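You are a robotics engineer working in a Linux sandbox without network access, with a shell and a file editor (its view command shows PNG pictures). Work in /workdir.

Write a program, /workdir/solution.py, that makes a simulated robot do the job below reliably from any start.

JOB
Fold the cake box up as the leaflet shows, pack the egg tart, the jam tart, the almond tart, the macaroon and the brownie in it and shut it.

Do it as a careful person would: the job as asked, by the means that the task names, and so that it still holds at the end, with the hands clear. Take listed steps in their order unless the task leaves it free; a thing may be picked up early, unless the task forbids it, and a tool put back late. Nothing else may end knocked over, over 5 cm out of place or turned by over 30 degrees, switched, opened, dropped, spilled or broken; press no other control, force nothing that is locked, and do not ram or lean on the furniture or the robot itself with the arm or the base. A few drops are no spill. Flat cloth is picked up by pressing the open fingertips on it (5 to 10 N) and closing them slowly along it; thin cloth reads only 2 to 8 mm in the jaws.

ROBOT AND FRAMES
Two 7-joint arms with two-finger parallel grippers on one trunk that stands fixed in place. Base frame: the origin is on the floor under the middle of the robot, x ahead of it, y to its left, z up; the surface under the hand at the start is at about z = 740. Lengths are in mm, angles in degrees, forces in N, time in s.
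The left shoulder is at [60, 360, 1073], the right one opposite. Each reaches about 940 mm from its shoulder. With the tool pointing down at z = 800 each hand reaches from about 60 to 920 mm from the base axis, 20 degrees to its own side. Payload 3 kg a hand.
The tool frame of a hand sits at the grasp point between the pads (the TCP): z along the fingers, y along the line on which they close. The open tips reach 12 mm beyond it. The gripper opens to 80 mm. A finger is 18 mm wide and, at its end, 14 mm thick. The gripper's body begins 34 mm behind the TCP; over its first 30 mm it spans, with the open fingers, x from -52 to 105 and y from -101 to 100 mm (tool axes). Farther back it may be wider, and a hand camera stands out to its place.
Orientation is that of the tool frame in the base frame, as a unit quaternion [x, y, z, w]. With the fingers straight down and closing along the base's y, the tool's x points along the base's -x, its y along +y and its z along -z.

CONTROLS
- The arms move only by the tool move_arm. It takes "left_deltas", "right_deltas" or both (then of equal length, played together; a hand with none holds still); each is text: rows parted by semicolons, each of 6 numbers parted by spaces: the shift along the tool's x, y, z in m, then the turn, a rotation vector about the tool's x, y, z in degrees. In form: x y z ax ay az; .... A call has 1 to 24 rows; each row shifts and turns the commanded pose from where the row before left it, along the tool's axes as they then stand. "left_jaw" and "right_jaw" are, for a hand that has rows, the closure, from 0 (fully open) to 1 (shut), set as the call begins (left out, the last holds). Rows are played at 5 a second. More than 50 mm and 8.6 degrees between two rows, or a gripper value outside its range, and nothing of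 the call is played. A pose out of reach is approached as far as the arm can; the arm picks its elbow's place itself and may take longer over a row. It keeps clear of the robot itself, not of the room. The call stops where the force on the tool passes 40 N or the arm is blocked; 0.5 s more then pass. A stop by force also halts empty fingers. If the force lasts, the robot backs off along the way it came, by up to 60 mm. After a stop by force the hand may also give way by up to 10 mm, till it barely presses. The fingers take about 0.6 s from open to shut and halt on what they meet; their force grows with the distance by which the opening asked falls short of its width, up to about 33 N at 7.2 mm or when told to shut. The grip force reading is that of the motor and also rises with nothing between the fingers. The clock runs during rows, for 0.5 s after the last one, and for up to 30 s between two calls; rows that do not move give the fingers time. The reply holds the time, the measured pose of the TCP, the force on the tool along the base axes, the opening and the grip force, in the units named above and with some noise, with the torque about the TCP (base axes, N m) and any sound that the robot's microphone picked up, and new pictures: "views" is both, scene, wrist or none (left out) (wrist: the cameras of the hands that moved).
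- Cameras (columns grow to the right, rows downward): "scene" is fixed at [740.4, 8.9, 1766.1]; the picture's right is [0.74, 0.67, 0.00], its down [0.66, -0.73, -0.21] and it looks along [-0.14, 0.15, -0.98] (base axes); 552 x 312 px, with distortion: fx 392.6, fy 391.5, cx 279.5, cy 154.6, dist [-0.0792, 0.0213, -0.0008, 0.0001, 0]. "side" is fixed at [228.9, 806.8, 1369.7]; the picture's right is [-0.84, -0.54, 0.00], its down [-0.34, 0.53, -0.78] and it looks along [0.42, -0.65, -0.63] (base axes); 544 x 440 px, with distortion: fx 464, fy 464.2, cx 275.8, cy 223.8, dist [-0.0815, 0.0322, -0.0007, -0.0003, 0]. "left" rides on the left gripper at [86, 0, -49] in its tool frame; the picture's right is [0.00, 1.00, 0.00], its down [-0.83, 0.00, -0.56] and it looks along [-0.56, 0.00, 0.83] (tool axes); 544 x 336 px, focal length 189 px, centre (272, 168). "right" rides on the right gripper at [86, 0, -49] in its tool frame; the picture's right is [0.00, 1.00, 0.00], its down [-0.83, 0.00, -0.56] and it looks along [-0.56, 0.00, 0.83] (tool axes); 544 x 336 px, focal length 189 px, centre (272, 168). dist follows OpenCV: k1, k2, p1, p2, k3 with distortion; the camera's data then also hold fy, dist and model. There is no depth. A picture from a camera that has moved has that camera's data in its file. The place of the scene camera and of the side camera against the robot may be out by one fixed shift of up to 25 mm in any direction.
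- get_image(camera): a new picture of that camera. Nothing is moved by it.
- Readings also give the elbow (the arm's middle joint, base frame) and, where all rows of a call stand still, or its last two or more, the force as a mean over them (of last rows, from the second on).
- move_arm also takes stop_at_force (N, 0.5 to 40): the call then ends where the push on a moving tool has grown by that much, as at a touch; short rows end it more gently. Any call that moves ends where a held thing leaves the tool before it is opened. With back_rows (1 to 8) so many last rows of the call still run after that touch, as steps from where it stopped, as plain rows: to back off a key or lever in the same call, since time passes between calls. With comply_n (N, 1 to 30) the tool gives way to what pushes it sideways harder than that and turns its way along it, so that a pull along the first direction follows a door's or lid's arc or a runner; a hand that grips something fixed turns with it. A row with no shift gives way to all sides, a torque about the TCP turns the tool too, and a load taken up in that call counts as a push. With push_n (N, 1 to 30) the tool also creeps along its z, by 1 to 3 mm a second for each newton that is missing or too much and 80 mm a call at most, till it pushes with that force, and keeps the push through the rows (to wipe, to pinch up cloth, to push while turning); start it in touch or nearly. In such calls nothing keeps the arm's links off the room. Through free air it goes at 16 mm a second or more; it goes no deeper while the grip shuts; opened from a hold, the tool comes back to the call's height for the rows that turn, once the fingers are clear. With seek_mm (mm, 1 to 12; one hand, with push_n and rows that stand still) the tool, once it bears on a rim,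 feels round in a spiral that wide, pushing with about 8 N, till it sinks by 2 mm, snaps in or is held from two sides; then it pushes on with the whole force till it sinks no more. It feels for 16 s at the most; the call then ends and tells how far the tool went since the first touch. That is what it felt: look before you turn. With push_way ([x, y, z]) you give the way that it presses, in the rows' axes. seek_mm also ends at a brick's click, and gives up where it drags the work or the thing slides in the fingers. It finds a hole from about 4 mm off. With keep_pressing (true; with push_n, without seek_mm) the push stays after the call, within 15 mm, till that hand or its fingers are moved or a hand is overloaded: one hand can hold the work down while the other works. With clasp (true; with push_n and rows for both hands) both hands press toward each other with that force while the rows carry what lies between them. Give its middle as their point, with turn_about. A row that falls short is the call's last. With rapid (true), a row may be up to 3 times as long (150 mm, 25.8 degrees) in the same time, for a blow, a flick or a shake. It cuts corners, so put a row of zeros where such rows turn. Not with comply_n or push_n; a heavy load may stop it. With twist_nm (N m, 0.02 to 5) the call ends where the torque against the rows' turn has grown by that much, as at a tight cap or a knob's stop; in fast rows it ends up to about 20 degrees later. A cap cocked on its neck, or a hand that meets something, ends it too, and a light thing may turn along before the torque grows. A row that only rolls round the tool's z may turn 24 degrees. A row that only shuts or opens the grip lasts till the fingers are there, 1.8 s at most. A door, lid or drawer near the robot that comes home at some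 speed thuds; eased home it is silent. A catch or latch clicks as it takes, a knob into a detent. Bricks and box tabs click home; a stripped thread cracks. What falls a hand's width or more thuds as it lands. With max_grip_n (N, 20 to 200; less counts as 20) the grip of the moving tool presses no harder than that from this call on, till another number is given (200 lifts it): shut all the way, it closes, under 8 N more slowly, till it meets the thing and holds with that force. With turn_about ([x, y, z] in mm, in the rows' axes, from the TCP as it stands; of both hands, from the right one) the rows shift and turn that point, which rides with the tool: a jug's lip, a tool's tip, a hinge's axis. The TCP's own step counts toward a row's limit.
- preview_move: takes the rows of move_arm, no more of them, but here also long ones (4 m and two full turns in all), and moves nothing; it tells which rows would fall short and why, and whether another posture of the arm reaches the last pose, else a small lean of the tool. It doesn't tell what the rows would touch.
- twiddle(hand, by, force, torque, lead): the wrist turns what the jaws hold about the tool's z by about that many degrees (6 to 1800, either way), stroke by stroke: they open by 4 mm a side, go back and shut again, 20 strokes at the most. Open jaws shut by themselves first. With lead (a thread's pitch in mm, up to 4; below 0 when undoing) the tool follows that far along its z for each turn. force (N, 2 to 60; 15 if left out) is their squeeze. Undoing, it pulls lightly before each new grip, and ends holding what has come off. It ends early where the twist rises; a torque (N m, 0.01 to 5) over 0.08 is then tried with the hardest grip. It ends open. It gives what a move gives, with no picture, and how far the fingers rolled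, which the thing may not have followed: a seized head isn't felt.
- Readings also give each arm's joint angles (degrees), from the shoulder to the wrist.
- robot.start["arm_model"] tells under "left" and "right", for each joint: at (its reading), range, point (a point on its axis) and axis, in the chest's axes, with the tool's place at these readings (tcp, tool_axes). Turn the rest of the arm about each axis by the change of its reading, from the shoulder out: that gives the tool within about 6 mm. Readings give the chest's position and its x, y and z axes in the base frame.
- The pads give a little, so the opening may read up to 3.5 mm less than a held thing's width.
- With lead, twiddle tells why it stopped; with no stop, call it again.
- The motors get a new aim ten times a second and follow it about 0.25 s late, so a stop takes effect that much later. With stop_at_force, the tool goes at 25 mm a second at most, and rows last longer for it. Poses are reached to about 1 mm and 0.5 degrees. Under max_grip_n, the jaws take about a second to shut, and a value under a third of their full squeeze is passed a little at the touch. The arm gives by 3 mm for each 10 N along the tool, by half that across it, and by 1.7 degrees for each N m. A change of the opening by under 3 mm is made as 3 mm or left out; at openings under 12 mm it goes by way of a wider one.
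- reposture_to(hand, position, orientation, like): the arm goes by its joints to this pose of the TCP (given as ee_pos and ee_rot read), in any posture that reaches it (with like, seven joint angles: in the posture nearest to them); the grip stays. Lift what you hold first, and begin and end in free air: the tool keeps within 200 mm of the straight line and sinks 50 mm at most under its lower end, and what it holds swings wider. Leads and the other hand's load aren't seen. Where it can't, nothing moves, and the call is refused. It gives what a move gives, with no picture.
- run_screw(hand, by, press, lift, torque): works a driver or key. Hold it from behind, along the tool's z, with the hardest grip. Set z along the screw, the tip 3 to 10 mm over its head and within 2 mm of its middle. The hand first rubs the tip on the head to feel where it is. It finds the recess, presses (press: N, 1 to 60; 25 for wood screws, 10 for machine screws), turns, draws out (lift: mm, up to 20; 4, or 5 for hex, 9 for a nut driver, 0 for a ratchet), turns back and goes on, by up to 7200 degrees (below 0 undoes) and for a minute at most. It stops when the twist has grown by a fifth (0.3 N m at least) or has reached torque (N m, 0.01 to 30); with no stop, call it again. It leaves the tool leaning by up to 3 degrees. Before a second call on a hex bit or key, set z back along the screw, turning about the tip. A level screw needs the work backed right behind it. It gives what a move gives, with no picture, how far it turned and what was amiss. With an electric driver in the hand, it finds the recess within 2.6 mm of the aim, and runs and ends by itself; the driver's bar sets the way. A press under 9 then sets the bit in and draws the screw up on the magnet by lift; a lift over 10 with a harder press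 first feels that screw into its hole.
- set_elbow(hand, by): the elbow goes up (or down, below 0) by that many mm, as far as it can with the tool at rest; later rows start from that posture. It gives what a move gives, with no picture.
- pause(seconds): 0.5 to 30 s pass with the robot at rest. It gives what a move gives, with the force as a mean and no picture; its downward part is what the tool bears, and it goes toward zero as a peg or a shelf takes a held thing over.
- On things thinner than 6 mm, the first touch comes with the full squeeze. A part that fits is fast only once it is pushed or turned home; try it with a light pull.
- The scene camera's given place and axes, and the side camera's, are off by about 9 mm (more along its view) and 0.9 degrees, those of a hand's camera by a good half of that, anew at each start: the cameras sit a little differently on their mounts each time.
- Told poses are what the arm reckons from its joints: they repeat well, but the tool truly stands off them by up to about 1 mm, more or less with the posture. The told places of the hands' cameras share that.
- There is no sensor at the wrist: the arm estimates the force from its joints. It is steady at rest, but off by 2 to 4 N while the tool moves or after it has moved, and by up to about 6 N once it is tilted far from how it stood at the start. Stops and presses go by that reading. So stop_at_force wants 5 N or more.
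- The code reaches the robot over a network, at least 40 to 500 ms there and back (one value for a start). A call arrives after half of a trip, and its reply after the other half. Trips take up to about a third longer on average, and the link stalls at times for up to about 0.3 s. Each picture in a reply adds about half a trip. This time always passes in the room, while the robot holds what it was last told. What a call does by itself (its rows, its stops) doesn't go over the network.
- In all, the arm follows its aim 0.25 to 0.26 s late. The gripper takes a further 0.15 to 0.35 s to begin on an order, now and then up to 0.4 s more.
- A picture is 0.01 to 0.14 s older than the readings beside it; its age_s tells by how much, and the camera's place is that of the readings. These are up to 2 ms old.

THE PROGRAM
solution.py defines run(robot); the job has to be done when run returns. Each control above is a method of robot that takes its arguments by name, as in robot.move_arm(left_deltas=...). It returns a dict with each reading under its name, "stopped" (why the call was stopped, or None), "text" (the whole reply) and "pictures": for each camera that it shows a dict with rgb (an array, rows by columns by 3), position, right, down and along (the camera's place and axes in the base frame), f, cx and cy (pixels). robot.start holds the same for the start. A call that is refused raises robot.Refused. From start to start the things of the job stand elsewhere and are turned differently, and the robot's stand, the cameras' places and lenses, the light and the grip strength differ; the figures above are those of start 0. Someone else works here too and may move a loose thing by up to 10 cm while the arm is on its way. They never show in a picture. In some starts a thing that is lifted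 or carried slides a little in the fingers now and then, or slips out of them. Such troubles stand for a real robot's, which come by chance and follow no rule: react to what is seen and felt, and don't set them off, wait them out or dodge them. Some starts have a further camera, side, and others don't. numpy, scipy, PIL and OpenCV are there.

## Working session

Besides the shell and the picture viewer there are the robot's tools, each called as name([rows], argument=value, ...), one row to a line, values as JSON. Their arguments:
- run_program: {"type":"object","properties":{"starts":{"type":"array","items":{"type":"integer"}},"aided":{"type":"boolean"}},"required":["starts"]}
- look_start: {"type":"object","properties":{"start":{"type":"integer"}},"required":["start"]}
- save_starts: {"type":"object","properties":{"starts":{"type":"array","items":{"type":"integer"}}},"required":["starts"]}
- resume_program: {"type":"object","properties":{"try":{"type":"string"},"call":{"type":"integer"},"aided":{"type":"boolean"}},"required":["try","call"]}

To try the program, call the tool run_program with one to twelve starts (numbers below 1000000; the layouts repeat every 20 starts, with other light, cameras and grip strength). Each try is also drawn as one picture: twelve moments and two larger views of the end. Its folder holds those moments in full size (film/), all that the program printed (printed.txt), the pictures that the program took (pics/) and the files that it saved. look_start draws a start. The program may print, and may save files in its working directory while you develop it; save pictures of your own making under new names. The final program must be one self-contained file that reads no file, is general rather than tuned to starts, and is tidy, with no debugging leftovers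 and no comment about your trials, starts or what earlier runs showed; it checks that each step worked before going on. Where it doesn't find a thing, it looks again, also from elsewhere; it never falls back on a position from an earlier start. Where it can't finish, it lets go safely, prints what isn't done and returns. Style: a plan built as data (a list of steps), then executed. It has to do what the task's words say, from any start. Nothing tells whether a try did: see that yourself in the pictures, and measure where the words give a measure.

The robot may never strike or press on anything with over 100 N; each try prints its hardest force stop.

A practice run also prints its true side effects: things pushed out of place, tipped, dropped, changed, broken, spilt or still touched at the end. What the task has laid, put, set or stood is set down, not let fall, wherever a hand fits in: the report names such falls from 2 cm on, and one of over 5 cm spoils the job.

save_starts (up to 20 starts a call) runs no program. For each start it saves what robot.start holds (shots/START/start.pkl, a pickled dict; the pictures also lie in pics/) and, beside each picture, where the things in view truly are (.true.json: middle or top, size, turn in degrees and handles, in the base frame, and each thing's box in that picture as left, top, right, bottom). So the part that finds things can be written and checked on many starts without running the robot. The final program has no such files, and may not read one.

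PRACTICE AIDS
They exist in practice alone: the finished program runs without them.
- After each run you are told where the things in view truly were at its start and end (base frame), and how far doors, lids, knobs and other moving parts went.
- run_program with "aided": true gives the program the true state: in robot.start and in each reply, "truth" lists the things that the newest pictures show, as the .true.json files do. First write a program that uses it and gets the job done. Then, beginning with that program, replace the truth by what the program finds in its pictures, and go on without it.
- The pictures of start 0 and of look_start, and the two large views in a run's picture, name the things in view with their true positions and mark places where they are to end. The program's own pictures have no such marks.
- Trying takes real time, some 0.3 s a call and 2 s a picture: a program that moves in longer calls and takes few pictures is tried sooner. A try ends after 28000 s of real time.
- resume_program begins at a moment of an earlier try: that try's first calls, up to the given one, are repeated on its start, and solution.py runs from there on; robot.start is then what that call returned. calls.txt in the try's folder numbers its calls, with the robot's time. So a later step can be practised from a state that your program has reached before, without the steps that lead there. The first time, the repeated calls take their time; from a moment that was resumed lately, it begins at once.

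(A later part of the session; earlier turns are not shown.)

```bash
cd /workdir; cat dev/base0.py; cat dev/lib.py
```

```text
import numpy as np, cv2, json, pickle
from scipy.spatial.transform import Rotation as Rot, Slerp
np.set_printoptions(precision=1,suppress=True,linewidth=200)
def unit(v): v=np.array(v,float); return v/np.linalg.norm(v)
def axes(z,x):
    z=unit(z); x=np.array(x,float); x=unit(x-z*(x@z)); return np.stack([x,np.cross(z,x),z],1)
class Bot:
    def __init__(s,robot):
        s.r=robot; s.last=robot.start; s.cmd={}; s.sync('left'); s.sync('right')
    def meas(s,h): return np.array(s.last[h+'_ee_pos'],float), Rot.from_quat(s.last[h+'_ee_rot']).as_matrix()
    def sync(s,h): s.cmd[h]=s.meas(h)
    def split(s,h,R):
        z=R[:,2]; ax=np.cross([0,0,-1.],z); n=np.linalg.norm(ax); sw=ax/n*np.arctan2(n,-z[2]) if n>1e-9 else np.zeros(3)
        x=Rot.from_rotvec(-sw).apply(R[:,0]); mid=np.radians(-45 if h=='left' else 45)
        return np.r_[sw,(np.arctan2(-x[1],-x[0])-mid+np.pi)%(2*np.pi)-np.pi+mid]
    def line(s,h,b,n):
        a=s.cmd[h]; u,v=s.split(h,a[1]),s.split(h,b[1]); out=[]
        for k in range(1,n+1):
            w=u+(v-u)*k/n
            out.append((a[0]+(b[0]-a[0])*k/n,(Rot.from_rotvec(w[:3])*Rot.from_rotvec([0,0,w[3]])).as_matrix()@np.diag([-1.,1,-1])))
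        return out
    def nrows(s,h,b,step,turn):
        a=s.cmd[h]
        return max(1,int(np.ceil(max(np.linalg.norm(b[0]-a[0])/step,np.degrees(np.linalg.norm(s.split(h,a[1])-s.split(h,b[1])))/turn)-1e-6)))
    def rows(s,h,poses):
        a=s.cmd[h]; out=[]
        for b in poses:
            d=a[1].T@(b[0]-a[0])/1000; w=Rot.from_matrix(a[1].T@b[1]).as_rotvec(degrees=True)
            out.append(' '.join(f'{v:.6f}' for v in [*d,*w])); a=b
        return '; '.join(out)
    def play(s,paths,jaw={},**kw):
        n=len(next(iter(paths.values())))
        for i in range(0,n,24):
            args=dict(kw)
            if i+24<n: args.pop('views',None)
            for h,p in paths.items():
                args[h+'_deltas']=s.rows(h,p[i:i+24])
                if h in jaw: args[h+'_jaw']=jaw[h]
            s.last=s.r.move_arm(**args)
            for h,p in paths.items(): s.cmd[h]=p[i:i+24][-1]
            for l in s.last['text'].split('\n'):
                if not l.startswith(('clock','left_','right_','chest','left joints allow','right joints allow','stops so far','stopped in')): print('NOTE',l[:300],s.last['left_joint angles'],s.last['right_joint angles'])
            if 'out of reach' in s.last['text']:
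                for h in paths: s.sync(h)
                break
            if s.last['stopped']:
                print('STOP',s.last['stopped'][:90])
                for h in paths: s.sync(h)
                break
        return s.last
    def go(s,step=40,turn=7,jaw={},left=None,right=None,**kw):
        tg={h:(np.array(t[0],float),t[1]) for h,t in (('left',left),('right',right)) if t is not None}
        n=max(s.nrows(h,t,step,turn) for h,t in tg.items())
        return s.play({h:s.line(h,t,n) for h,t in tg.items()},jaw,**kw)
SH={'left side':'LS','right side':'RS','left front ear':'LF','right front ear':'RF','left back ear':'LB','right back ear':'RB','front wall':'FW','wall top':'WT','inner wall':'IW','back wall':'BW','lid':'LID','left lid wing':'LW','right lid wing':'RW','lid flap':'FL'}
class Dev(Bot):
    def __init__(s,robot):
        super().__init__(robot); s.show=('left',); s.T={}; s.take(robot.start); s.take(robot.get_image(camera='side')); s.frame()
    def take(s,r):
        seen={t['name']:t for t in r.get('truth',[])}; s.T.update(seen); return seen
    def frame(s):
        t=s.T['cake box']; s.c=np.array([*t['centre'][:2],740.]); s.yaw=t['yaw']; s.B=Rot.from_euler('z',s.yaw,degrees=True).as_matrix()
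    def P(s,p,z=(0,0,-1),x=(-1,0,0)): return (s.c+s.B@np.array(p,float), s.B@axes(z,x))
    def st(s,tag,cams=('side',)):
        seen={}
        for c in cams: seen.update(s.take(s.r.get_image(camera=c)))
        b=seen.get('cake box',{})
        print(tag,'|',b.get('centre'),b.get('yaw'),b.get('tilt'),' '.join(f"{SH[n[9:]]}={t['now']:.0f}" for n,t in seen.items() if n[9:] in SH and (abs(t['now'])>0.5)),'|',s.f())
    def f(s):
        o=''
        for h in s.show:
            p,R=s.meas(h); o+=f" e{s.B.T@(p-s.cmd[h][0])}{s.B.T@Rot.from_matrix(R@s.cmd[h][1].T).as_rotvec(degrees=True)}"; o+=f" {h[0]}{s.B.T@(p-s.c)} F{s.B.T@np.array(s.last[h+'_contact_force'])}"
        return o
def tilt(az,t):
    """tool z and x for a hand leaning toward azimuth az (deg) by t, camera on the upper side"""
    a,t=np.radians(az),np.radians(t); h=np.array([np.cos(a),np.sin(a),0])
    return dict(z=-h*np.sin(t)-np.array([0,0,1])*np.cos(t), x=-h*np.cos(t)+np.array([0,0,1])*np.sin(t))
Z=np.array([0,0,1.]); X=np.array([1.,0,0]); Y=np.array([0,1.,0])
def rot(ax,deg): return Rot.from_rotvec(np.radians(deg)*unit(ax)).as_matrix()
def about(pose,pt,ax,deg):
    R=rot(ax,deg); return (pt+R@(pose[0]-pt),R@pose[1])
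def jw(w): return float(np.clip(1-w/80,0,1))
def wof(th,lam,d=32,L=48):
    l=np.radians(lam); e=14 if lam>0 else 0; r=np.radians(th-lam); D=d+e
    hc=17.8 if th-lam<90 else 0
    a=L*np.cos(r)-8
    if th-lam>25: a=min((hc+D*np.sin(l))/np.tan(r)+1.5/np.sin(r),a if th-lam<45 else 99)
    return a+D*np.cos(l)-e
STEPS=((0,-20),(15,-12),(30,-2),(45,6),(58,12),(70,16),(80,20),(90,23),(100,26),(110,28),(120,28),(132,28),(144,28),(156,28),(170,28))
class Lib(Dev):
    def W(s,pose): return (s.c+s.B@pose[0],s.B@pose[1])
    def mv(s,left=None,right=None,lw=None,rw=None,**kw):
        jaw={h:jw(w) for h,w in (('left',lw),('right',rw)) if w is not None}
        return s.go(left=None if left is None else s.W(left),right=None if right is None else s.W(right),jaw=jaw,**kw)
    def path(s,h,poses,w=None,step=30,turn=7,**kw):
        keep=s.cmd[h]; out=[]
        for p in poses:
            p=s.W(p); out+=s.line(h,p,s.nrows(h,p,step,turn)); s.cmd[h]=p
        s.cmd[h]=keep
        return s.play({h:out},{} if w is None else {h:jw(w)},**kw)
    def loc(s,h): p,R=s.cmd[h]; return (s.B.T@(p-s.c),s.B.T@R)
    def stt(s,t,c=('side',)): s.st(t+''.join(f" w{s.last[h+'_opening']:.0f}g{s.last[h+'_grasp_force']:.0f}" for h in s.show),c)
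def H(hg,u,cam,d,lam,w,z):
    l=np.radians(lam); a=np.sin(l)*u+np.cos(l)*Z; n=np.cos(l)*u-np.sin(l)*Z; e=14 if lam>0 else 0
    return (hg+(d+e)*u+z*Z-(w/2+e)*n+12.2*a,axes(-a,cam))
def HK(c,u,cam,lam,w):
    """outer pad's top corner at c"""
    l=np.radians(lam); a=np.sin(l)*u+np.cos(l)*Z; n=np.cos(l)*u-np.sin(l)*Z
    return (c+w/2*n-5.6*a,axes(-a,cam))
def lean(p,az,t): d=tilt(az,t); return (np.array(p,float),axes(d['z'],d['x']))
def up(pose,dz): return (pose[0]+np.array([0,0,dz]),pose[1])
def back(pose,d): return (pose[0]-pose[1][:,2]*d,pose[1])
SHO={'left':np.array([60,360,740.]),'right':np.array([60,-360,740.])}
def pressed(b,h,pose,ez):
    r=b.B.T@(b.c-SHO[h])+pose[0]; r=unit(r*(1,1,0))
    return (pose[0]-ez*(Z+0.25*r),pose[1])
def hpose(b,h,hg,u,cam,d,th,lam,L,ez):
    w=wof(th,lam,d,L); l=np.radians(lam); arm=(w/2+(14 if lam>0 else 0))*np.cos(l)-12.2*np.sin(l)
    return pressed(b,h,H(hg,u,cam,d,lam+0.0017*1.9*ez*arm,w,3),ez),w
def hangle(b,h,hg,u):
    p,R=b.meas(h); p=b.B.T@(p-b.c); R=b.B.T@R; n=R[:,1]*np.sign(R[:,1]@u); q=p+12.2*R[:,2]-n*b.last[h+'_opening']/2-hg
    x,z=q@u,q[2]-1.5
    return 180-np.degrees(np.arctan2(z,x)-np.arcsin(1.5/np.hypot(x,z)))
def hfold(b,h,hg,u,cam,top,first=0,L=48,d=39,log=()):
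    for th,lam in STEPS[first:]:
        th=min(th,top); P,w=hpose(b,h,hg,u,cam,d,th,lam,L,10)
        one(b,h,P,w,step=2.5,turn=2.5)
        if th in log or th==top: b.stt(f'{th} est{hangle(b,h,hg,u):.0f}')
        if th==top: break
    one(b,h,hpose(b,h,hg,u,cam,d,top,28,L,3)[0],step=3)
    for th,lam in ((120,28),(100,26),(75,20)):
        one(b,h,*hpose(b,h,hg,u,cam,d,th,lam,L,3),step=3,turn=3)
    one(b,h,up(b.loc(h),12),step=4); one(b,h,up(b.loc(h),70),step=20); b.stt('up')
def leanc(p,sy,t):
    """lean toward sy*Y, camera on the lower (outer) side"""
    t=np.radians(t); return (np.array(p,float),axes((0,-sy*np.sin(t),-np.cos(t)),(0,sy,0)))
def tipat(pose): return (pose[0]-12.2*pose[1][:,2],pose[1])
HAND={1:'left',-1:'right'}
def one(b,h,pose,w=None,**kw): return b.mv(**{h:pose,h[0]+'w':w},**kw)
def park(b,h):
    sy=1 if h=='left' else -1
    p=b.loc(h); one(b,h,up(p,max(0,110-p[0][2])),step=30); one(b,h,leanc((0,sy*210,170),sy,15))
def pinch(b,sx,sy,y=None,t=20,dx=0):
    h=HAND[sy]; P=leanc((sx*(86.5+dx),y if y is not None else (70 if sy>0 else -58),41),sy,t)
    one(b,h,back(P,70),44); one(b,h,back(P,30),step=20); one(b,h,P,step=10); one(b,h,P,0); b.path(h,[P]*3)
    return P
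def unpinch(b,h):
    P=b.loc(h); one(b,h,P,40); one(b,h,back(P,70),step=20)
def ear(b,sx,sy,top=166,log=()):
    h=HAND[sy]; hg=np.array([sx*86.5,sy*88.2,0])
    def at(ph,gap=0):
        a=np.radians(ph); e=np.array([-sx*np.sin(a),sy*np.cos(a),0]); n=np.array([-sx*np.cos(a),-sy*np.sin(a),0])
        sup=16*abs(n[0])+9*abs(n[1])
        return tipat(leanc(hg+36*e-(1.5+sup+gap)*n+30*Z,sy,10+15*np.clip(ph/150,0,1)))
    one(b,h,up(at(-40,8),70),0); one(b,h,at(-40,8),step=15)
    for a0,a1 in ((-40,45),(45,90),(90,top)):
        b.path(h,[at(a) for a in np.linspace(a0,a1,9)[1:]])
        if log: b.stt(f'ear{a1}',log)
    b.path(h,[at(a) for a in np.linspace(top,100,6)[1:]]+[up(at(100),d) for d in(10,25,50,75)])
def holdpose(y=54,z=3,t=16):
    t=np.radians(t); R=axes((0,-np.sin(t),-np.cos(t)),-X); R=rot(Y,8)@R
    return tipat((np.array([-4,y+14,z],float)-14*np.array([0,np.cos(t),-np.sin(t)]),R))
def ramp(T,r,ph,t,x):
    a=np.radians(ph); e=np.array([0,-np.cos(a),np.sin(a)]); n=np.array([0,np.sin(a),np.cos(a)]); P=lean((0,0,0),-90,t)
    return tipat((np.array([x,T[0],T[1]])+r*e-(1.5+9*abs(n@P[1][:,0]))*n,P[1]))

def mark(b,t): print('==',t,'clock',b.last['clock'])
def hook_edge(b,hg,u,cam,L,top,d=39):
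    h='left'; e=hg-L*u
    A=HK(e-9*u-5.5*Z,u,cam,-20,80); E=HK(e+(L+d-81-0)*u-5.5*Z,u,cam,-20,80)
    one(b,h,up(A,70),80); one(b,h,up(A,15),step=20); one(b,h,A,step=8); one(b,h,E,step=6)
    one(b,h,pressed(b,h,H(hg,u,cam,d,-18.5,80,3),10),step=2.5)
    hfold(b,h,hg,u,cam,top,0,L,d)
def hook_tilt(b,hg,L,top,edge,holder,d=39):
    piv=np.array([edge,0,0]); T=lambda pose,t:about(pose,piv,-Y,t); pt=lambda p,t:T((np.array(p,float),np.eye(3)),t)[0]
    R=hg[0]+L-edge; t9=np.degrees(28/R); y=hg[1]; xe=hg[0]+L
    one(b,'right',T(holder,np.degrees(46/R)),step=3,turn=3)
    E=HK(pt((xe-6,y,0),t9),-X,Y,-28,80); A=(E[0]+(25,0,0),E[1])
    one(b,'left',up(A,90),80); one(b,'left',A,step=15); one(b,'left',E,step=6)
    one(b,'right',T(holder,t9-1),step=3,turn=3); b.stt('rest'); unpinch(b,'right'); park(b,'right')
    one(b,'left',HK(np.array((xe-8.5,y,23.)),-X,Y,-10,80),step=3,turn=3)
    w=wof(30,-3,d,L)+5
    one(b,'left',H(hg,-X,Y,d,-3,w,6),w,step=2,turn=2)
    w=wof(35,3,d,L); one(b,'left',pressed(b,'left',H(hg,-X,Y,d,4,w,3),8),w,step=2,turn=2); b.stt('4')
    hfold(b,'left',hg,-X,Y,top,3,L,d)
def sides(b,EDGE):
    a=np.radians(b.yaw); dx=EDGE+14+86.5*np.cos(a)-b.c[0]; D=b.B.T@np.array([dx/.92,55/.92,0]); G=lambda p:(np.array(p,float),axes(-Z,Y))
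    one(b,'left',G((0,65,70)),0); one(b,'left',G((0,65,18))); one(b,'left',G((0,65,10)),step=2); one(b,'left',G(D+(0,65,10)),step=8); one(b,'left',G(D+(0,65,70))); b.stt('drag'); b.frame()
    hook_edge(b,np.array([-86.5,0,0]),X,Y,48,156); b.frame(); park(b,'left'); mark(b,'LS')
    P=pinch(b,-1,-1,y=-20); b.c[0]=EDGE+46.5; b.B=np.eye(3); one(b,'right',up(P,1),step=8,turn=2); b.stt('moved')
    hook_tilt(b,np.array([86.5,55,0]),48,156,-46.5,P); b.frame(); mark(b,'RS')
def ears(b,EDGE):
    P=pinch(b,-1,1,dx=4); b.c[0]=EDGE+115; b.B=np.eye(3); one(b,'left',up(P,1),step=8,turn=2); unpinch(b,'left'); b.stt('moved'); b.frame()
    overbend(b,'left',np.array([-86.5,0,0]),X,Y,156,48); b.frame()
    overbend(b,'left',np.array([86.5,0,0]),-X,Y,156,48); b.frame(); mark(b,'over'); b.show=()
    P=pinch(b,-1,1); one(b,'left',up(P,-3),step=2)
    ear(b,-1,-1); unpinch(b,'left'); b.stt('LF'); b.frame()
    P=pinch(b,1,1); one(b,'left',up(P,-3),step=2)
    ear(b,1,-1); unpinch(b,'left'); b.stt('RF'); b.frame(); park(b,'left')
    P=pinch(b,1,-1); one(b,'right',up(P,-3),step=2)
    ear(b,1,1); unpinch(b,'right'); b.stt('RB'); b.frame()
    P=pinch(b,-1,-1); one(b,'right',up(P,-3),step=2)
    ear(b,-1,1); unpinch(b,'right'); park(b,'right'); park(b,'left'); b.stt('LB'); b.frame(); mark(b,'ears')
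def front12(b):
    P=pinch(b,-1,1,y=35); one(b,'left',up(P,38),step=8)
    xf=-62
    R0=tipat(lean((xf,-185,9),-90,50))
    one(b,'right',up(back(R0,50),110),0); one(b,'right',back(R0,50),step=25); one(b,'right',R0,step=8)
    one(b,'left',up(P,0),step=5); one(b,'left',up(P,-6),step=2)
    b.path('right',[ramp((-91.6,1.5),80,a,50,xf) for a in np.linspace(12,88,20)]); b.stt('fw88'); mark(b,'fw88')
    T=(-89,50)
    for a0,a1 in((90,130),(130,165),(165,185),(185,205),(205,225)):
        r=b.path('right',[ramp(T,36,a,50-15*(a-90)/130,xf+(a-90)*.2) for a in np.linspace(a0,a1,8)]); b.stt(f'iw{a1}',('side','right'))
        if r['stopped'] or r['right_contact_force'][2]>15: break
    b.path('right',[ramp(T,40,a,45,-40) for a in np.linspace(a1-15,100,8)]); p=b.loc('right'); one(b,'right',(p[0]+(0,-70,30),p[1]),step=10); b.stt('rest',('side','right')); mark(b,'front12')
def wov(th,lam,D,L):
    l=np.radians(lam); r=np.radians(th-lam); hc=17.8 if th-lam<90 else 0
    a=(hc+D*np.sin(l))/np.tan(r)+1.5/np.sin(r)
    if th-lam<90: a=min(a,L*np.cos(r)+1.5)
    return a+D*np.cos(l)-14
def overbend(b,h,hg,u,cam,top,L,d=50):
    def at(th,lam,ez,w=None):
        w=w or wov(th,lam,d+14,L); l=np.radians(lam); arm=(w/2+14)*np.cos(l)-12.2*np.sin(l)
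        return pressed(b,h,H(hg,u,cam,d,lam+0.0032*max(ez,0)*arm,w,3),ez),w
    P,w=at(0,15,0,80); A=(P[0]-6*u,P[1])
    one(b,h,up(A,75),80); one(b,h,up(A,8),step=20); one(b,h,at(0,15,10,80)[0],step=3)
    for th,lam in((75,15),(88,15),(100,15),(112,17),(124,19),(136,21),(147,22),(top,22-max(0,top-156)*.35)):
        one(b,h,*at(th,lam,10),step=6,turn=3)
    b.stt(f'over est{hangle(b,h,hg,u):.0f}')
    one(b,h,at(top,22,4)[0],step=3)
    for th,lam in((135,21),(112,17),(82,15)): one(b,h,*at(th,lam,4),step=12,turn=4)
    b.path(h,[up(b.loc(h),z) for z in(4,8,14,30,55,80)]); b.stt('up')
def holdlid(b,y=215):
    P=tipat(leanc((0,y,3),1,12)); one(b,'left',up(P,90),0); one(b,'left',up(P,12),step=25); one(b,'left',pressed(b,'left',P,6),step=4)
def tuck(b,x=0):
    h='right'; R=axes(-Z,X); G=lambda yin,z,w:tipat((np.array([x,yin-w/2,z]),R))
    def iw(fw,ph,r=38):
        f,a=np.radians(fw),np.radians(ph); m=(f+a)/2+0.3
        T=np.array([-91.6-48*np.cos(f)-6.8*np.cos(m),1.5+48*np.sin(f)+6.8*np.sin(m)]); e=np.array([-np.cos(a),np.sin(a)]); n=np.array([np.sin(a),np.cos(a)])
        q=T+r*e-1.5*n; return q[0]-14*np.clip((180-ph)/40,0,1),q[1]
    w=54; y,z=iw(52,120)
    one(b,h,G(y-8,z+60,w),w); one(b,h,G(y-8,z+6,w),step=15)
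    b.path(h,[G(*iw(f,p),w) for f,p in((52,122),(60,131),(68,141),(76,151),(83,161),(87,170),(88,180),(88,190))],step=4); b.stt('level',('side','right'))
    for dl in(22,35,47,58,68,78,88):
        a=np.radians(dl); y=-84.8+38*np.cos(a)+1.5*np.sin(a); z=49.5-38*np.sin(a)+1.5*np.cos(a); w=y+93.5
        r=one(b,h,G(y,z,w),w,step=3); b.stt(f'd{dl}')
        if r['stopped']: return
    one(b,h,G(y,z,w),0); b.path(h,[b.loc(h)]*3); b.stt('squeezed')
    one(b,h,b.loc(h),36); b.stt('open'); one(b,h,up(b.loc(h),90),step=15); b.stt('up',('side','right'))
BH=np.array([0,91.7,1.5])
def onlid(be,ep,s,t,x,gap=0):
    """closed fingers leaning t toward +y, touching the lid's outer face s from its hinge"""
    be,a=np.radians(be),np.radians(ep); e=np.array([0,np.cos(a),np.sin(a)]); n=np.array([0,np.sin(a),-np.cos(a)]); P=lean((0,0,0),90,t)
    return tipat((BH+(x,48*np.cos(be),48*np.sin(be))+s*e+(1.5+gap+9*abs(n@P[1][:,0]))*n,P[1]))
def seg(f,a,b,n): return [f(*(np.array(a)+(np.array(b)-a)*k/n)) for k in range(1,n+1)]
def sweep(b,keys,x,cams=('side',)):
    f=lambda be,ep,s,t:onlid(be,ep,s,t,x)
    for k0,k1 in zip(keys,keys[1:]):
        r=b.path('left',seg(f,k0,k1,max(3,int(np.linalg.norm(f(*k0)[0]-f(*k1)[0])/10))))
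        if cams: b.stt(str(k1),cams)
def backwall(b):
    P=pinch(b,-1,-1,y=-25,t=30,dx=3); one(b,'right',up(P,42),step=8); b.stt('lifted')
    xf=-50; R0=tipat(lean((xf,341,9),90,50))
    one(b,'left',up(back(R0,50),110),0); one(b,'left',back(R0,50),step=25); one(b,'left',R0,step=8)
    one(b,'right',up(P,0),step=5); one(b,'right',up(P,-6),step=2); b.stt('down')
    sweep(b,[(2,4,195,50),(18,33,192,55),(28,66,188,62),(28,92,175,70),(32,97,110,70),(42,102,60,68),(56,108,32,62),(72,118,14,55),(84,120,0,50),(91,100,-6,50)],xf)
    sweep(b,[(91,100,-6,50),(70,100,10,60),(45,90,60,70),(35,75,170,70),(20,35,235,60)],xf); one(b,'left',up(b.loc('left'),60)); b.stt('rest'); return P
LEANS={40:((0,-20),(15,-12),(30,-2),(45,2),(60,7),(75,13),(90,19),(105,23),(115,24),(130,24),(150,20),(160,14.7),(170,7.8),(178,1.8)),
       48:((0,-20),(15,-12),(30,-2),(45,6),(58,12),(70,16),(80,20),(90,23),(100,26),(110,28),(135,28),(150,25),(160,18))}
def fork(th,d,L):
    """lean and opening with the outer finger on a flap at th"""
    lam=np.interp(th,*np.array(LEANS[L],float).T); l=np.radians(lam); r=np.radians(th-lam); e=14*(lam>0); D=d+e
    rho=min(L,(17.8*(th-lam<90)+D*np.sin(l)+1.5*np.cos(l)+1.5*np.cos(r))/np.sin(r))
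    return lam,D*np.cos(l)-1.5*np.sin(l)+rho*np.cos(r)+1.5*np.sin(r)-e
def fpose(b,hg,u,cam,d,lam,w,ez):
    l=np.radians(lam); arm=(w/2+(14 if lam>0 else 0))*np.cos(l)-12.2*np.sin(l)
    return pressed(b,'left',H(hg,u,cam,d,lam+0.0032*ez*arm,w,3),ez)
def fold2(b,hg,u,cam,d,L,th0,top,w,log=(60,90,130,150,160,170)):
    log=list(log); lam0=fork(th0,d,L)[0]
    for th in np.r_[np.arange(th0,top,1.),top]:
        lam,w1=fork(th,d,L)
        if w-w1>=3.3 or abs(lam-lam0)>3 or th==top:
            if w-w1>=3.1: w=w1
            one(b,'left',fpose(b,hg,u,cam,d,lam,w,10),w,step=8,turn=4); lam0=lam
            if log and th>=log[0] or th==top: log=log[1:]; b.stt(f'{th} est{hangle(b,"left",hg,u):.0f}')
    return w
def unfold(b,hg,u,cam,d,L,top):
    lam,w=fork(top,d,L); one(b,'left',fpose(b,hg,u,cam,d,lam,w,4),step=3)
    for th in (150,135,120,105,90,75):
        lam,w=fork(th,d,L); one(b,'left',fpose(b,hg,u,cam,d,lam,w,4),w,step=12,turn=8)
def inlid(p,be,ep):
    be,a=np.radians(be),np.radians(ep); s=p[1]-139.7
    return BH+(p[0],48*np.cos(be)+s*np.cos(a)-(1.5+9*np.sin(a))*np.sin(a),48*np.sin(be)+s*np.sin(a)+(1.5+9*np.sin(a))*np.cos(a))
def hook_air(b,P,hg,u,cam,top,first=(45,75),lift=0,L=40,d=47):
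    def at(be,ep,out):
        Q=H(hg,u,cam,d-out,-22,80,3); c=hg+(d-out)*u+3*Z; R=rot(X,max(0,ep-8)*abs(u[1])*.8)
        return (inlid(c,be,ep)+R@(Q[0]-c),R@Q[1])
    a1=np.degrees(np.arcsin(33/(hg+d*u-BH)[1]))
    if lift: one(b,'right',up(P,lift),step=8)
    one(b,'left',up(at(*first,15),60),80); one(b,'left',at(*first,15),step=20)
    b.path('left',seg(at,(*first,15),(a1,a1,15),12)); b.stt('lowered',('side','left'))
    one(b,'left',at(a1,a1,0),step=5)
    if lift: one(b,'right',P,step=6); one(b,'right',up(P,-5),step=3)
    b.stt('hooked')
    e=hg-L*u
    one(b,'left',HK(e+8.5*u+23*Z,u,cam,-10,80),step=3,turn=3)
    d+=3; one(b,'left',fpose(b,hg,u,cam,d,-2,80,8),step=2,turn=2); b.stt('30')
    fold2(b,hg,u,cam,d,L,33,top,80,log=(90,)); unfold(b,hg,u,cam,d,L,top)
    Q=b.loc('left'); c=hg+d*u+3*Z
    b.path('left',[(Q[0]+inlid(c,a*.6,a)-c,Q[1]) for a in np.linspace(0,45,10)]); one(b,'left',up(b.loc('left'),70)); b.stt('up',('side','left'))
def flatten(b):
    f=lambda be,ep,s:(lambda P:(P[0],axes(-Z,-Y)))(tipat((BH+(0,48*np.cos(np.radians(be))+s*np.cos(np.radians(ep))-9*np.sin(np.radians(ep)),2+48*np.sin(np.radians(be))+s*np.sin(np.radians(ep))),axes(-Z,-Y))))
    A=f(50,85,195); one(b,'left',(A[0]+(0,120,90),A[1]),0); one(b,'left',up(A,70)); one(b,'left',A,step=15)
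    b.path('left',seg(f,(50,85,195),(20,40,180),12)+seg(f,(20,40,180),(0,0,130),12)); b.stt('flat')
    one(b,'left',up(b.loc('left'),170),step=20); b.stt('flat rest')
def pinchfront(b,x=0):
    P=(np.array([x,-88.2,38.]),axes(-Z,X)); one(b,'right',up(P,70),40); one(b,'right',P,step=15); one(b,'right',P,0); b.path('right',[P]*3); one(b,'right',up(P,-5),step=2); return P
def reraise(b,P,xf=-30):
    one(b,'right',up(P,45),step=8); R0=tipat(lean((xf,296,9),90,50))
    one(b,'left',up(back(R0,50),130),0); one(b,'left',back(R0,50),step=25); b.stt('pre',('side','left')); one(b,'left',R0,step=8)
    one(b,'right',up(P,0),step=5); one(b,'right',up(P,-6),step=2); b.stt('down')
    sweep(b,[(3,5,155,50),(22,35,152,55),(38,68,148,62),(50,92,140,70)],xf)
    sweep(b,[(50,92,140,70),(35,70,150,70),(20,40,200,60)],xf,()); b.stt('rest')
def holdtop(b,x=-20,t=25):
    l=np.radians(t); Q=tipat(leanc((x,-88.5+9*np.cos(l),51.5+9*np.sin(l)),-1,t))
    one(b,'right',up(Q,60),60); one(b,'right',up(Q,6),step=15); one(b,'right',pressed(b,'right',Q,7),step=3); return Q
```

```bash
cd /workdir; for f in e19 e20 e22 e23 e25 e28; do echo "#### $f"; cat dev/$f.py; done; cat mk; cat mock.py; cat vt.py
```

```text
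#### e19
def run(robot):
    b=Lib(robot); E=490
    sides(b,E); b.show=(); ears(b,E); b.show=('right',); front12(b)
#### e20
def run(robot):
    b=Lib(robot); E=490
    ears(b,E); b.show=('right',); front12(b)
    unpinch(b,'left'); holdlid(b); b.stt('held'); b.frame(); mark(b,'pre-tuck'); tuck(b); one(b,'left',up(b.loc('left'),100)); park(b,'right'); b.stt('end',('side','scene'))
#### e22
def run(robot):
    b=Lib(robot); b.show=('left',)
    P=backwall(b); mark(b,'bw')
#### e23
def run(robot):
    b=Lib(robot); b.show=('left',); P=leanc((-89.5,-25,41),-1,30); p=b.loc('right'); P=((p[0][0],p[0][1],41.),p[1]); P=(np.array(P[0]),P[1]); one(b,'right',up(P,-6),0)
    one(b,'left',up(b.loc('left'),60))
    low=lambda:45*(b.T['cake box back wall']['now']+b.T['cake box lid']['now']*.7<16)
    hook_air(b,P,np.array([-82.1,240,0]),X,-Y,165); mark(b,'LW')
    hook_air(b,P,np.array([82.1,240,0]),-X,-Y,165,(30,45),low()); mark(b,'RW')
    hook_air(b,P,np.array([20,312,0]),-Y,-X,172,(30,45),low()); mark(b,'FL')
#### e25
def run(robot):
    b=Lib(robot); b.show=('left','right'); xf=-30
    unpinch(b,'right'); Q=holdtop(b); b.stt('held')
    sweep(b,[(3,5,155,50),(22,35,152,55),(48,68,148,62),(64,89,135,70)],xf)
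    if b.T['cake box']['tilt']>3: return
    sweep(b,[(64,89,135,70),(80,108,120,68),(90,125,110,58),(90,140,110,50),(90,158,110,45)],xf)
    if b.T['cake box']['tilt']>3: return
    one(b,'right',up(Q,5),step=3); one(b,'right',back(up(Q,5),120),step=20); b.show=('left',); b.stt('released'); mark(b,'158')
    sweep(b,[(90,158,110,45),(90,167,110,40),(90,173,110,40),(90,178,110,40),(90,180,110,40)],xf,('side','right'))
    P=b.loc('left'); one(b,'left',up(P,-4),step=2); b.stt('pressed',('side','right')); one(b,'left',up(P,10),step=3); b.stt('off',('side','right'))
    one(b,'left',up(P,30),step=3); b.stt('off',('side','right'))
#### e28
def run(robot):
    b=Lib(robot); b.take(robot.get_image(camera='scene')); b.take(robot.get_image(camera='right')); h='right'
    log=open('log.txt','w'); kw=dict(max_grip_n=20) if int(b.c[0])==622 else {}
    import io,contextlib
    b.go(left=((500,400,1000),b.cmd['left'][1]))
    with contextlib.redirect_stdout(io.StringIO()):
      for n,w0,w in(('egg tart',55,50.5),('jam tart',55,49),('almond tart',55,47.5),('macaroon',46,43),('brownie',42,39.5)):
        t=b.T[n]; a=(t['yaw']+45)%90-45 if n=='brownie' else 40; R=rot(Z,a)@axes(-Z,-X); c=np.array(t['centre']); P=(np.array([c[0],c[1],772.]),R)
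        b.go(right=up(P,70),jaw={h:jw(w0+10)},**kw); b.take(robot.get_image(camera='right')); c=np.array(b.T[n]['centre']); P=(np.array([c[0],c[1],772.]),R); b.go(right=up(P,40)); b.go(right=P,step=15)
        for k in range(6):
            b.play({h:[P]},{h:jw(w)}); o=[bool(b.last['stopped']),(b.last['right_grasp_force'],b.last['right_opening'])]
            for i in range(2): r=robot.pause(seconds=.5); o.append((r['right_grasp_force'],r['right_opening']))
            b.go(right=up(P,16),step=4); o.append(bool(b.last['stopped'])); b.take(robot.get_image(camera='right')); o+=[b.T[n]['centre'],b.T[n]['tilt'],b.last['right_grasp_force'],b.last['right_opening']]
            print(n,w,o,file=log); b.go(right=P,step=4); b.play({h:[P]},{h:jw(w0+8)})
        b.go(right=up(P,70),step=15)
    log.close()
#!/bin/bash
cd /workdir; cat dev/base0.py dev/lib.py dev/$1.py > solution.py; python3 mock.py ${2:-590} ${3:-90} 2>&1 | tail -${4:-12}
"""dry run: python3 mock.py x y [yaw]  - integrates rows, checks reach and arm-arm clearance"""
import sys,runpy,numpy as np,io,contextlib
from scipy.spatial.transform import Rotation as Rot
import kin
from tools import load
class M:
    class Refused(Exception): pass
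    def __init__(s,x,y,yaw):
        s.q={h:np.array(kin.AM[h]['at'],float) for h in('left','right')}; s.T={h:kin.frames(h,s.q[h])[-1] for h in s.q}; s.op={'left':80,'right':80}
        s.truth=[dict(name='cake box',centre=[x,y,741],yaw=yaw,tilt=0)]+[dict(name='cake box '+n,now=0,centre=[0,0,0]) for n in 'left side,right side,left front ear,right front ear,left back ear,right back ear,front wall,wall top,inner wall,back wall,lid,left lid wing,right lid wing,lid flap'.split(',')]
        s.truth+=[dict(name=n,centre=[x+a,y-b,761],yaw=-90) for n,a,b in(('egg tart',-45,250),('jam tart',-45,334),('almond tart',40,250),('macaroon',40,334),('brownie',125,290))]
        s.n=0; s.start=s.rep(); s.log=[]
    def rep(s):
        d=dict(stopped=None,text='',clock=0,truth=s.truth,pictures={})
        for h in s.q:
            d.update({h+'_ee_pos':s.T[h][:3,3].copy(),h+'_ee_rot':Rot.from_matrix(s.T[h][:3,:3]).as_quat(),h+'_contact_force':np.zeros(3),h+'_torque':np.zeros(3),h+'_opening':s.op[h],h+'_grasp_force':0,h+'_joint angles':s.q[h].round()})
        return d
    def get_image(s,**k): return s.rep()
    def pause(s,**k): return s.rep()
    def move_arm(s,**k):
        s.n+=1; rows={h:np.array([[float(v) for v in r.split()] for r in k[h+'_deltas'].split(';')]) for h in s.q if h+'_deltas' in k}
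        for h in rows:
            if h+'_jaw' in k: s.op[h]=80*(1-k[h+'_jaw'])
        n=len(next(iter(rows.values()))); worst=(999,); err=0
        for i in range(n):
            for h,r in rows.items():
                assert np.linalg.norm(r[i,:3])<=.05 and np.linalg.norm(r[i,3:])<=8.6,r[i]
                D=np.eye(4); D[:3,3]=r[i,:3]*1000; D[:3,:3]=Rot.from_rotvec(r[i,3:],degrees=True).as_matrix(); s.T[h]=s.T[h]@D
                s.q[h],e,a=kin.ik(h,s.q[h],s.T[h][:3,3],s.T[h][:3,:3]); err=max(err,e,a)
            if i%4==3 or i==n-1:
                C={h:kin.cloud(h,s.q[h],s.op[h]) for h in s.q}; worst=min(worst,kin.clearance(C['left'],C['right']))
        lim=min(min((s.q[h]-kin.LO).min(),(kin.HI-s.q[h]).min()) for h in rows); fl=min(kin.floor(C[h]) for h in rows)
        if worst[0]<25 or err>1.5 or lim<4 or fl[0]<6: print('MOCK call',s.n,list(rows),'clear',worst,'err',round(err),'lim',round(lim),'floor',fl,[s.q[h].round() for h in rows],file=sys.stderr)
        return s.rep()
a=[float(v) for v in sys.argv[1:]]+[0]
m=M(*a[:3])
with contextlib.redirect_stdout(io.StringIO()): runpy.run_path('solution.py')['run'](m)
print('mock ok',m.n,'calls')
"""offline vision helpers"""
import glob,json,time
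exec(''.join(open(f).read() for f in sorted(glob.glob('/workdir/src/[abc]_*.py'))))
from tools import pic,load,truth,mosaic
np.set_printoptions(precision=2,suppress=True,linewidth=200)
CM=np.array([[0,1,0],[-.8271,0,-.562],[-.562,0,.8271]]).T
def mk(p,hand,opening=80):
    Rc=np.array([p[k] for k in('right','down','along')]).T; R=Rc@CM.T
    return View(hand,p,Pose(np.array(p['position'])-R@(86,0,-49),R),opening)
def vf(f,opening=80): return mk(pic(f),'left' if 'left' in f else 'right',opening)
def new(x,y,yaw): return dict(x=x,y=y,yaw=yaw,z=TABLE,**{k:0. for k in HINGES+MOUNT['left']+MOUNT['right']})
def draw(st,v,sc=2,names=PANELS):
    im=cv2.resize(v.rgb[:,:,::-1].astype(np.uint8),None,fx=sc,fy=sc,interpolation=cv2.INTER_CUBIC); e=visible_edges(st,v,names)
    o,s=find_steps(v.grey,e.pixels,e.normals,2)
    for p,g in zip(e.pixels,(abs(o)<1.3)&(s>.06)): cv2.circle(im,tuple(int(a) for a in ((p+.5)*sc-.5)*16),16,(0,200,0) if g else (0,0,255),-1,cv2.LINE_AA,4)
    return im
def mfree(h): return dict(zip(MOUNT[h],[8,8,8,1,1,1]))
```

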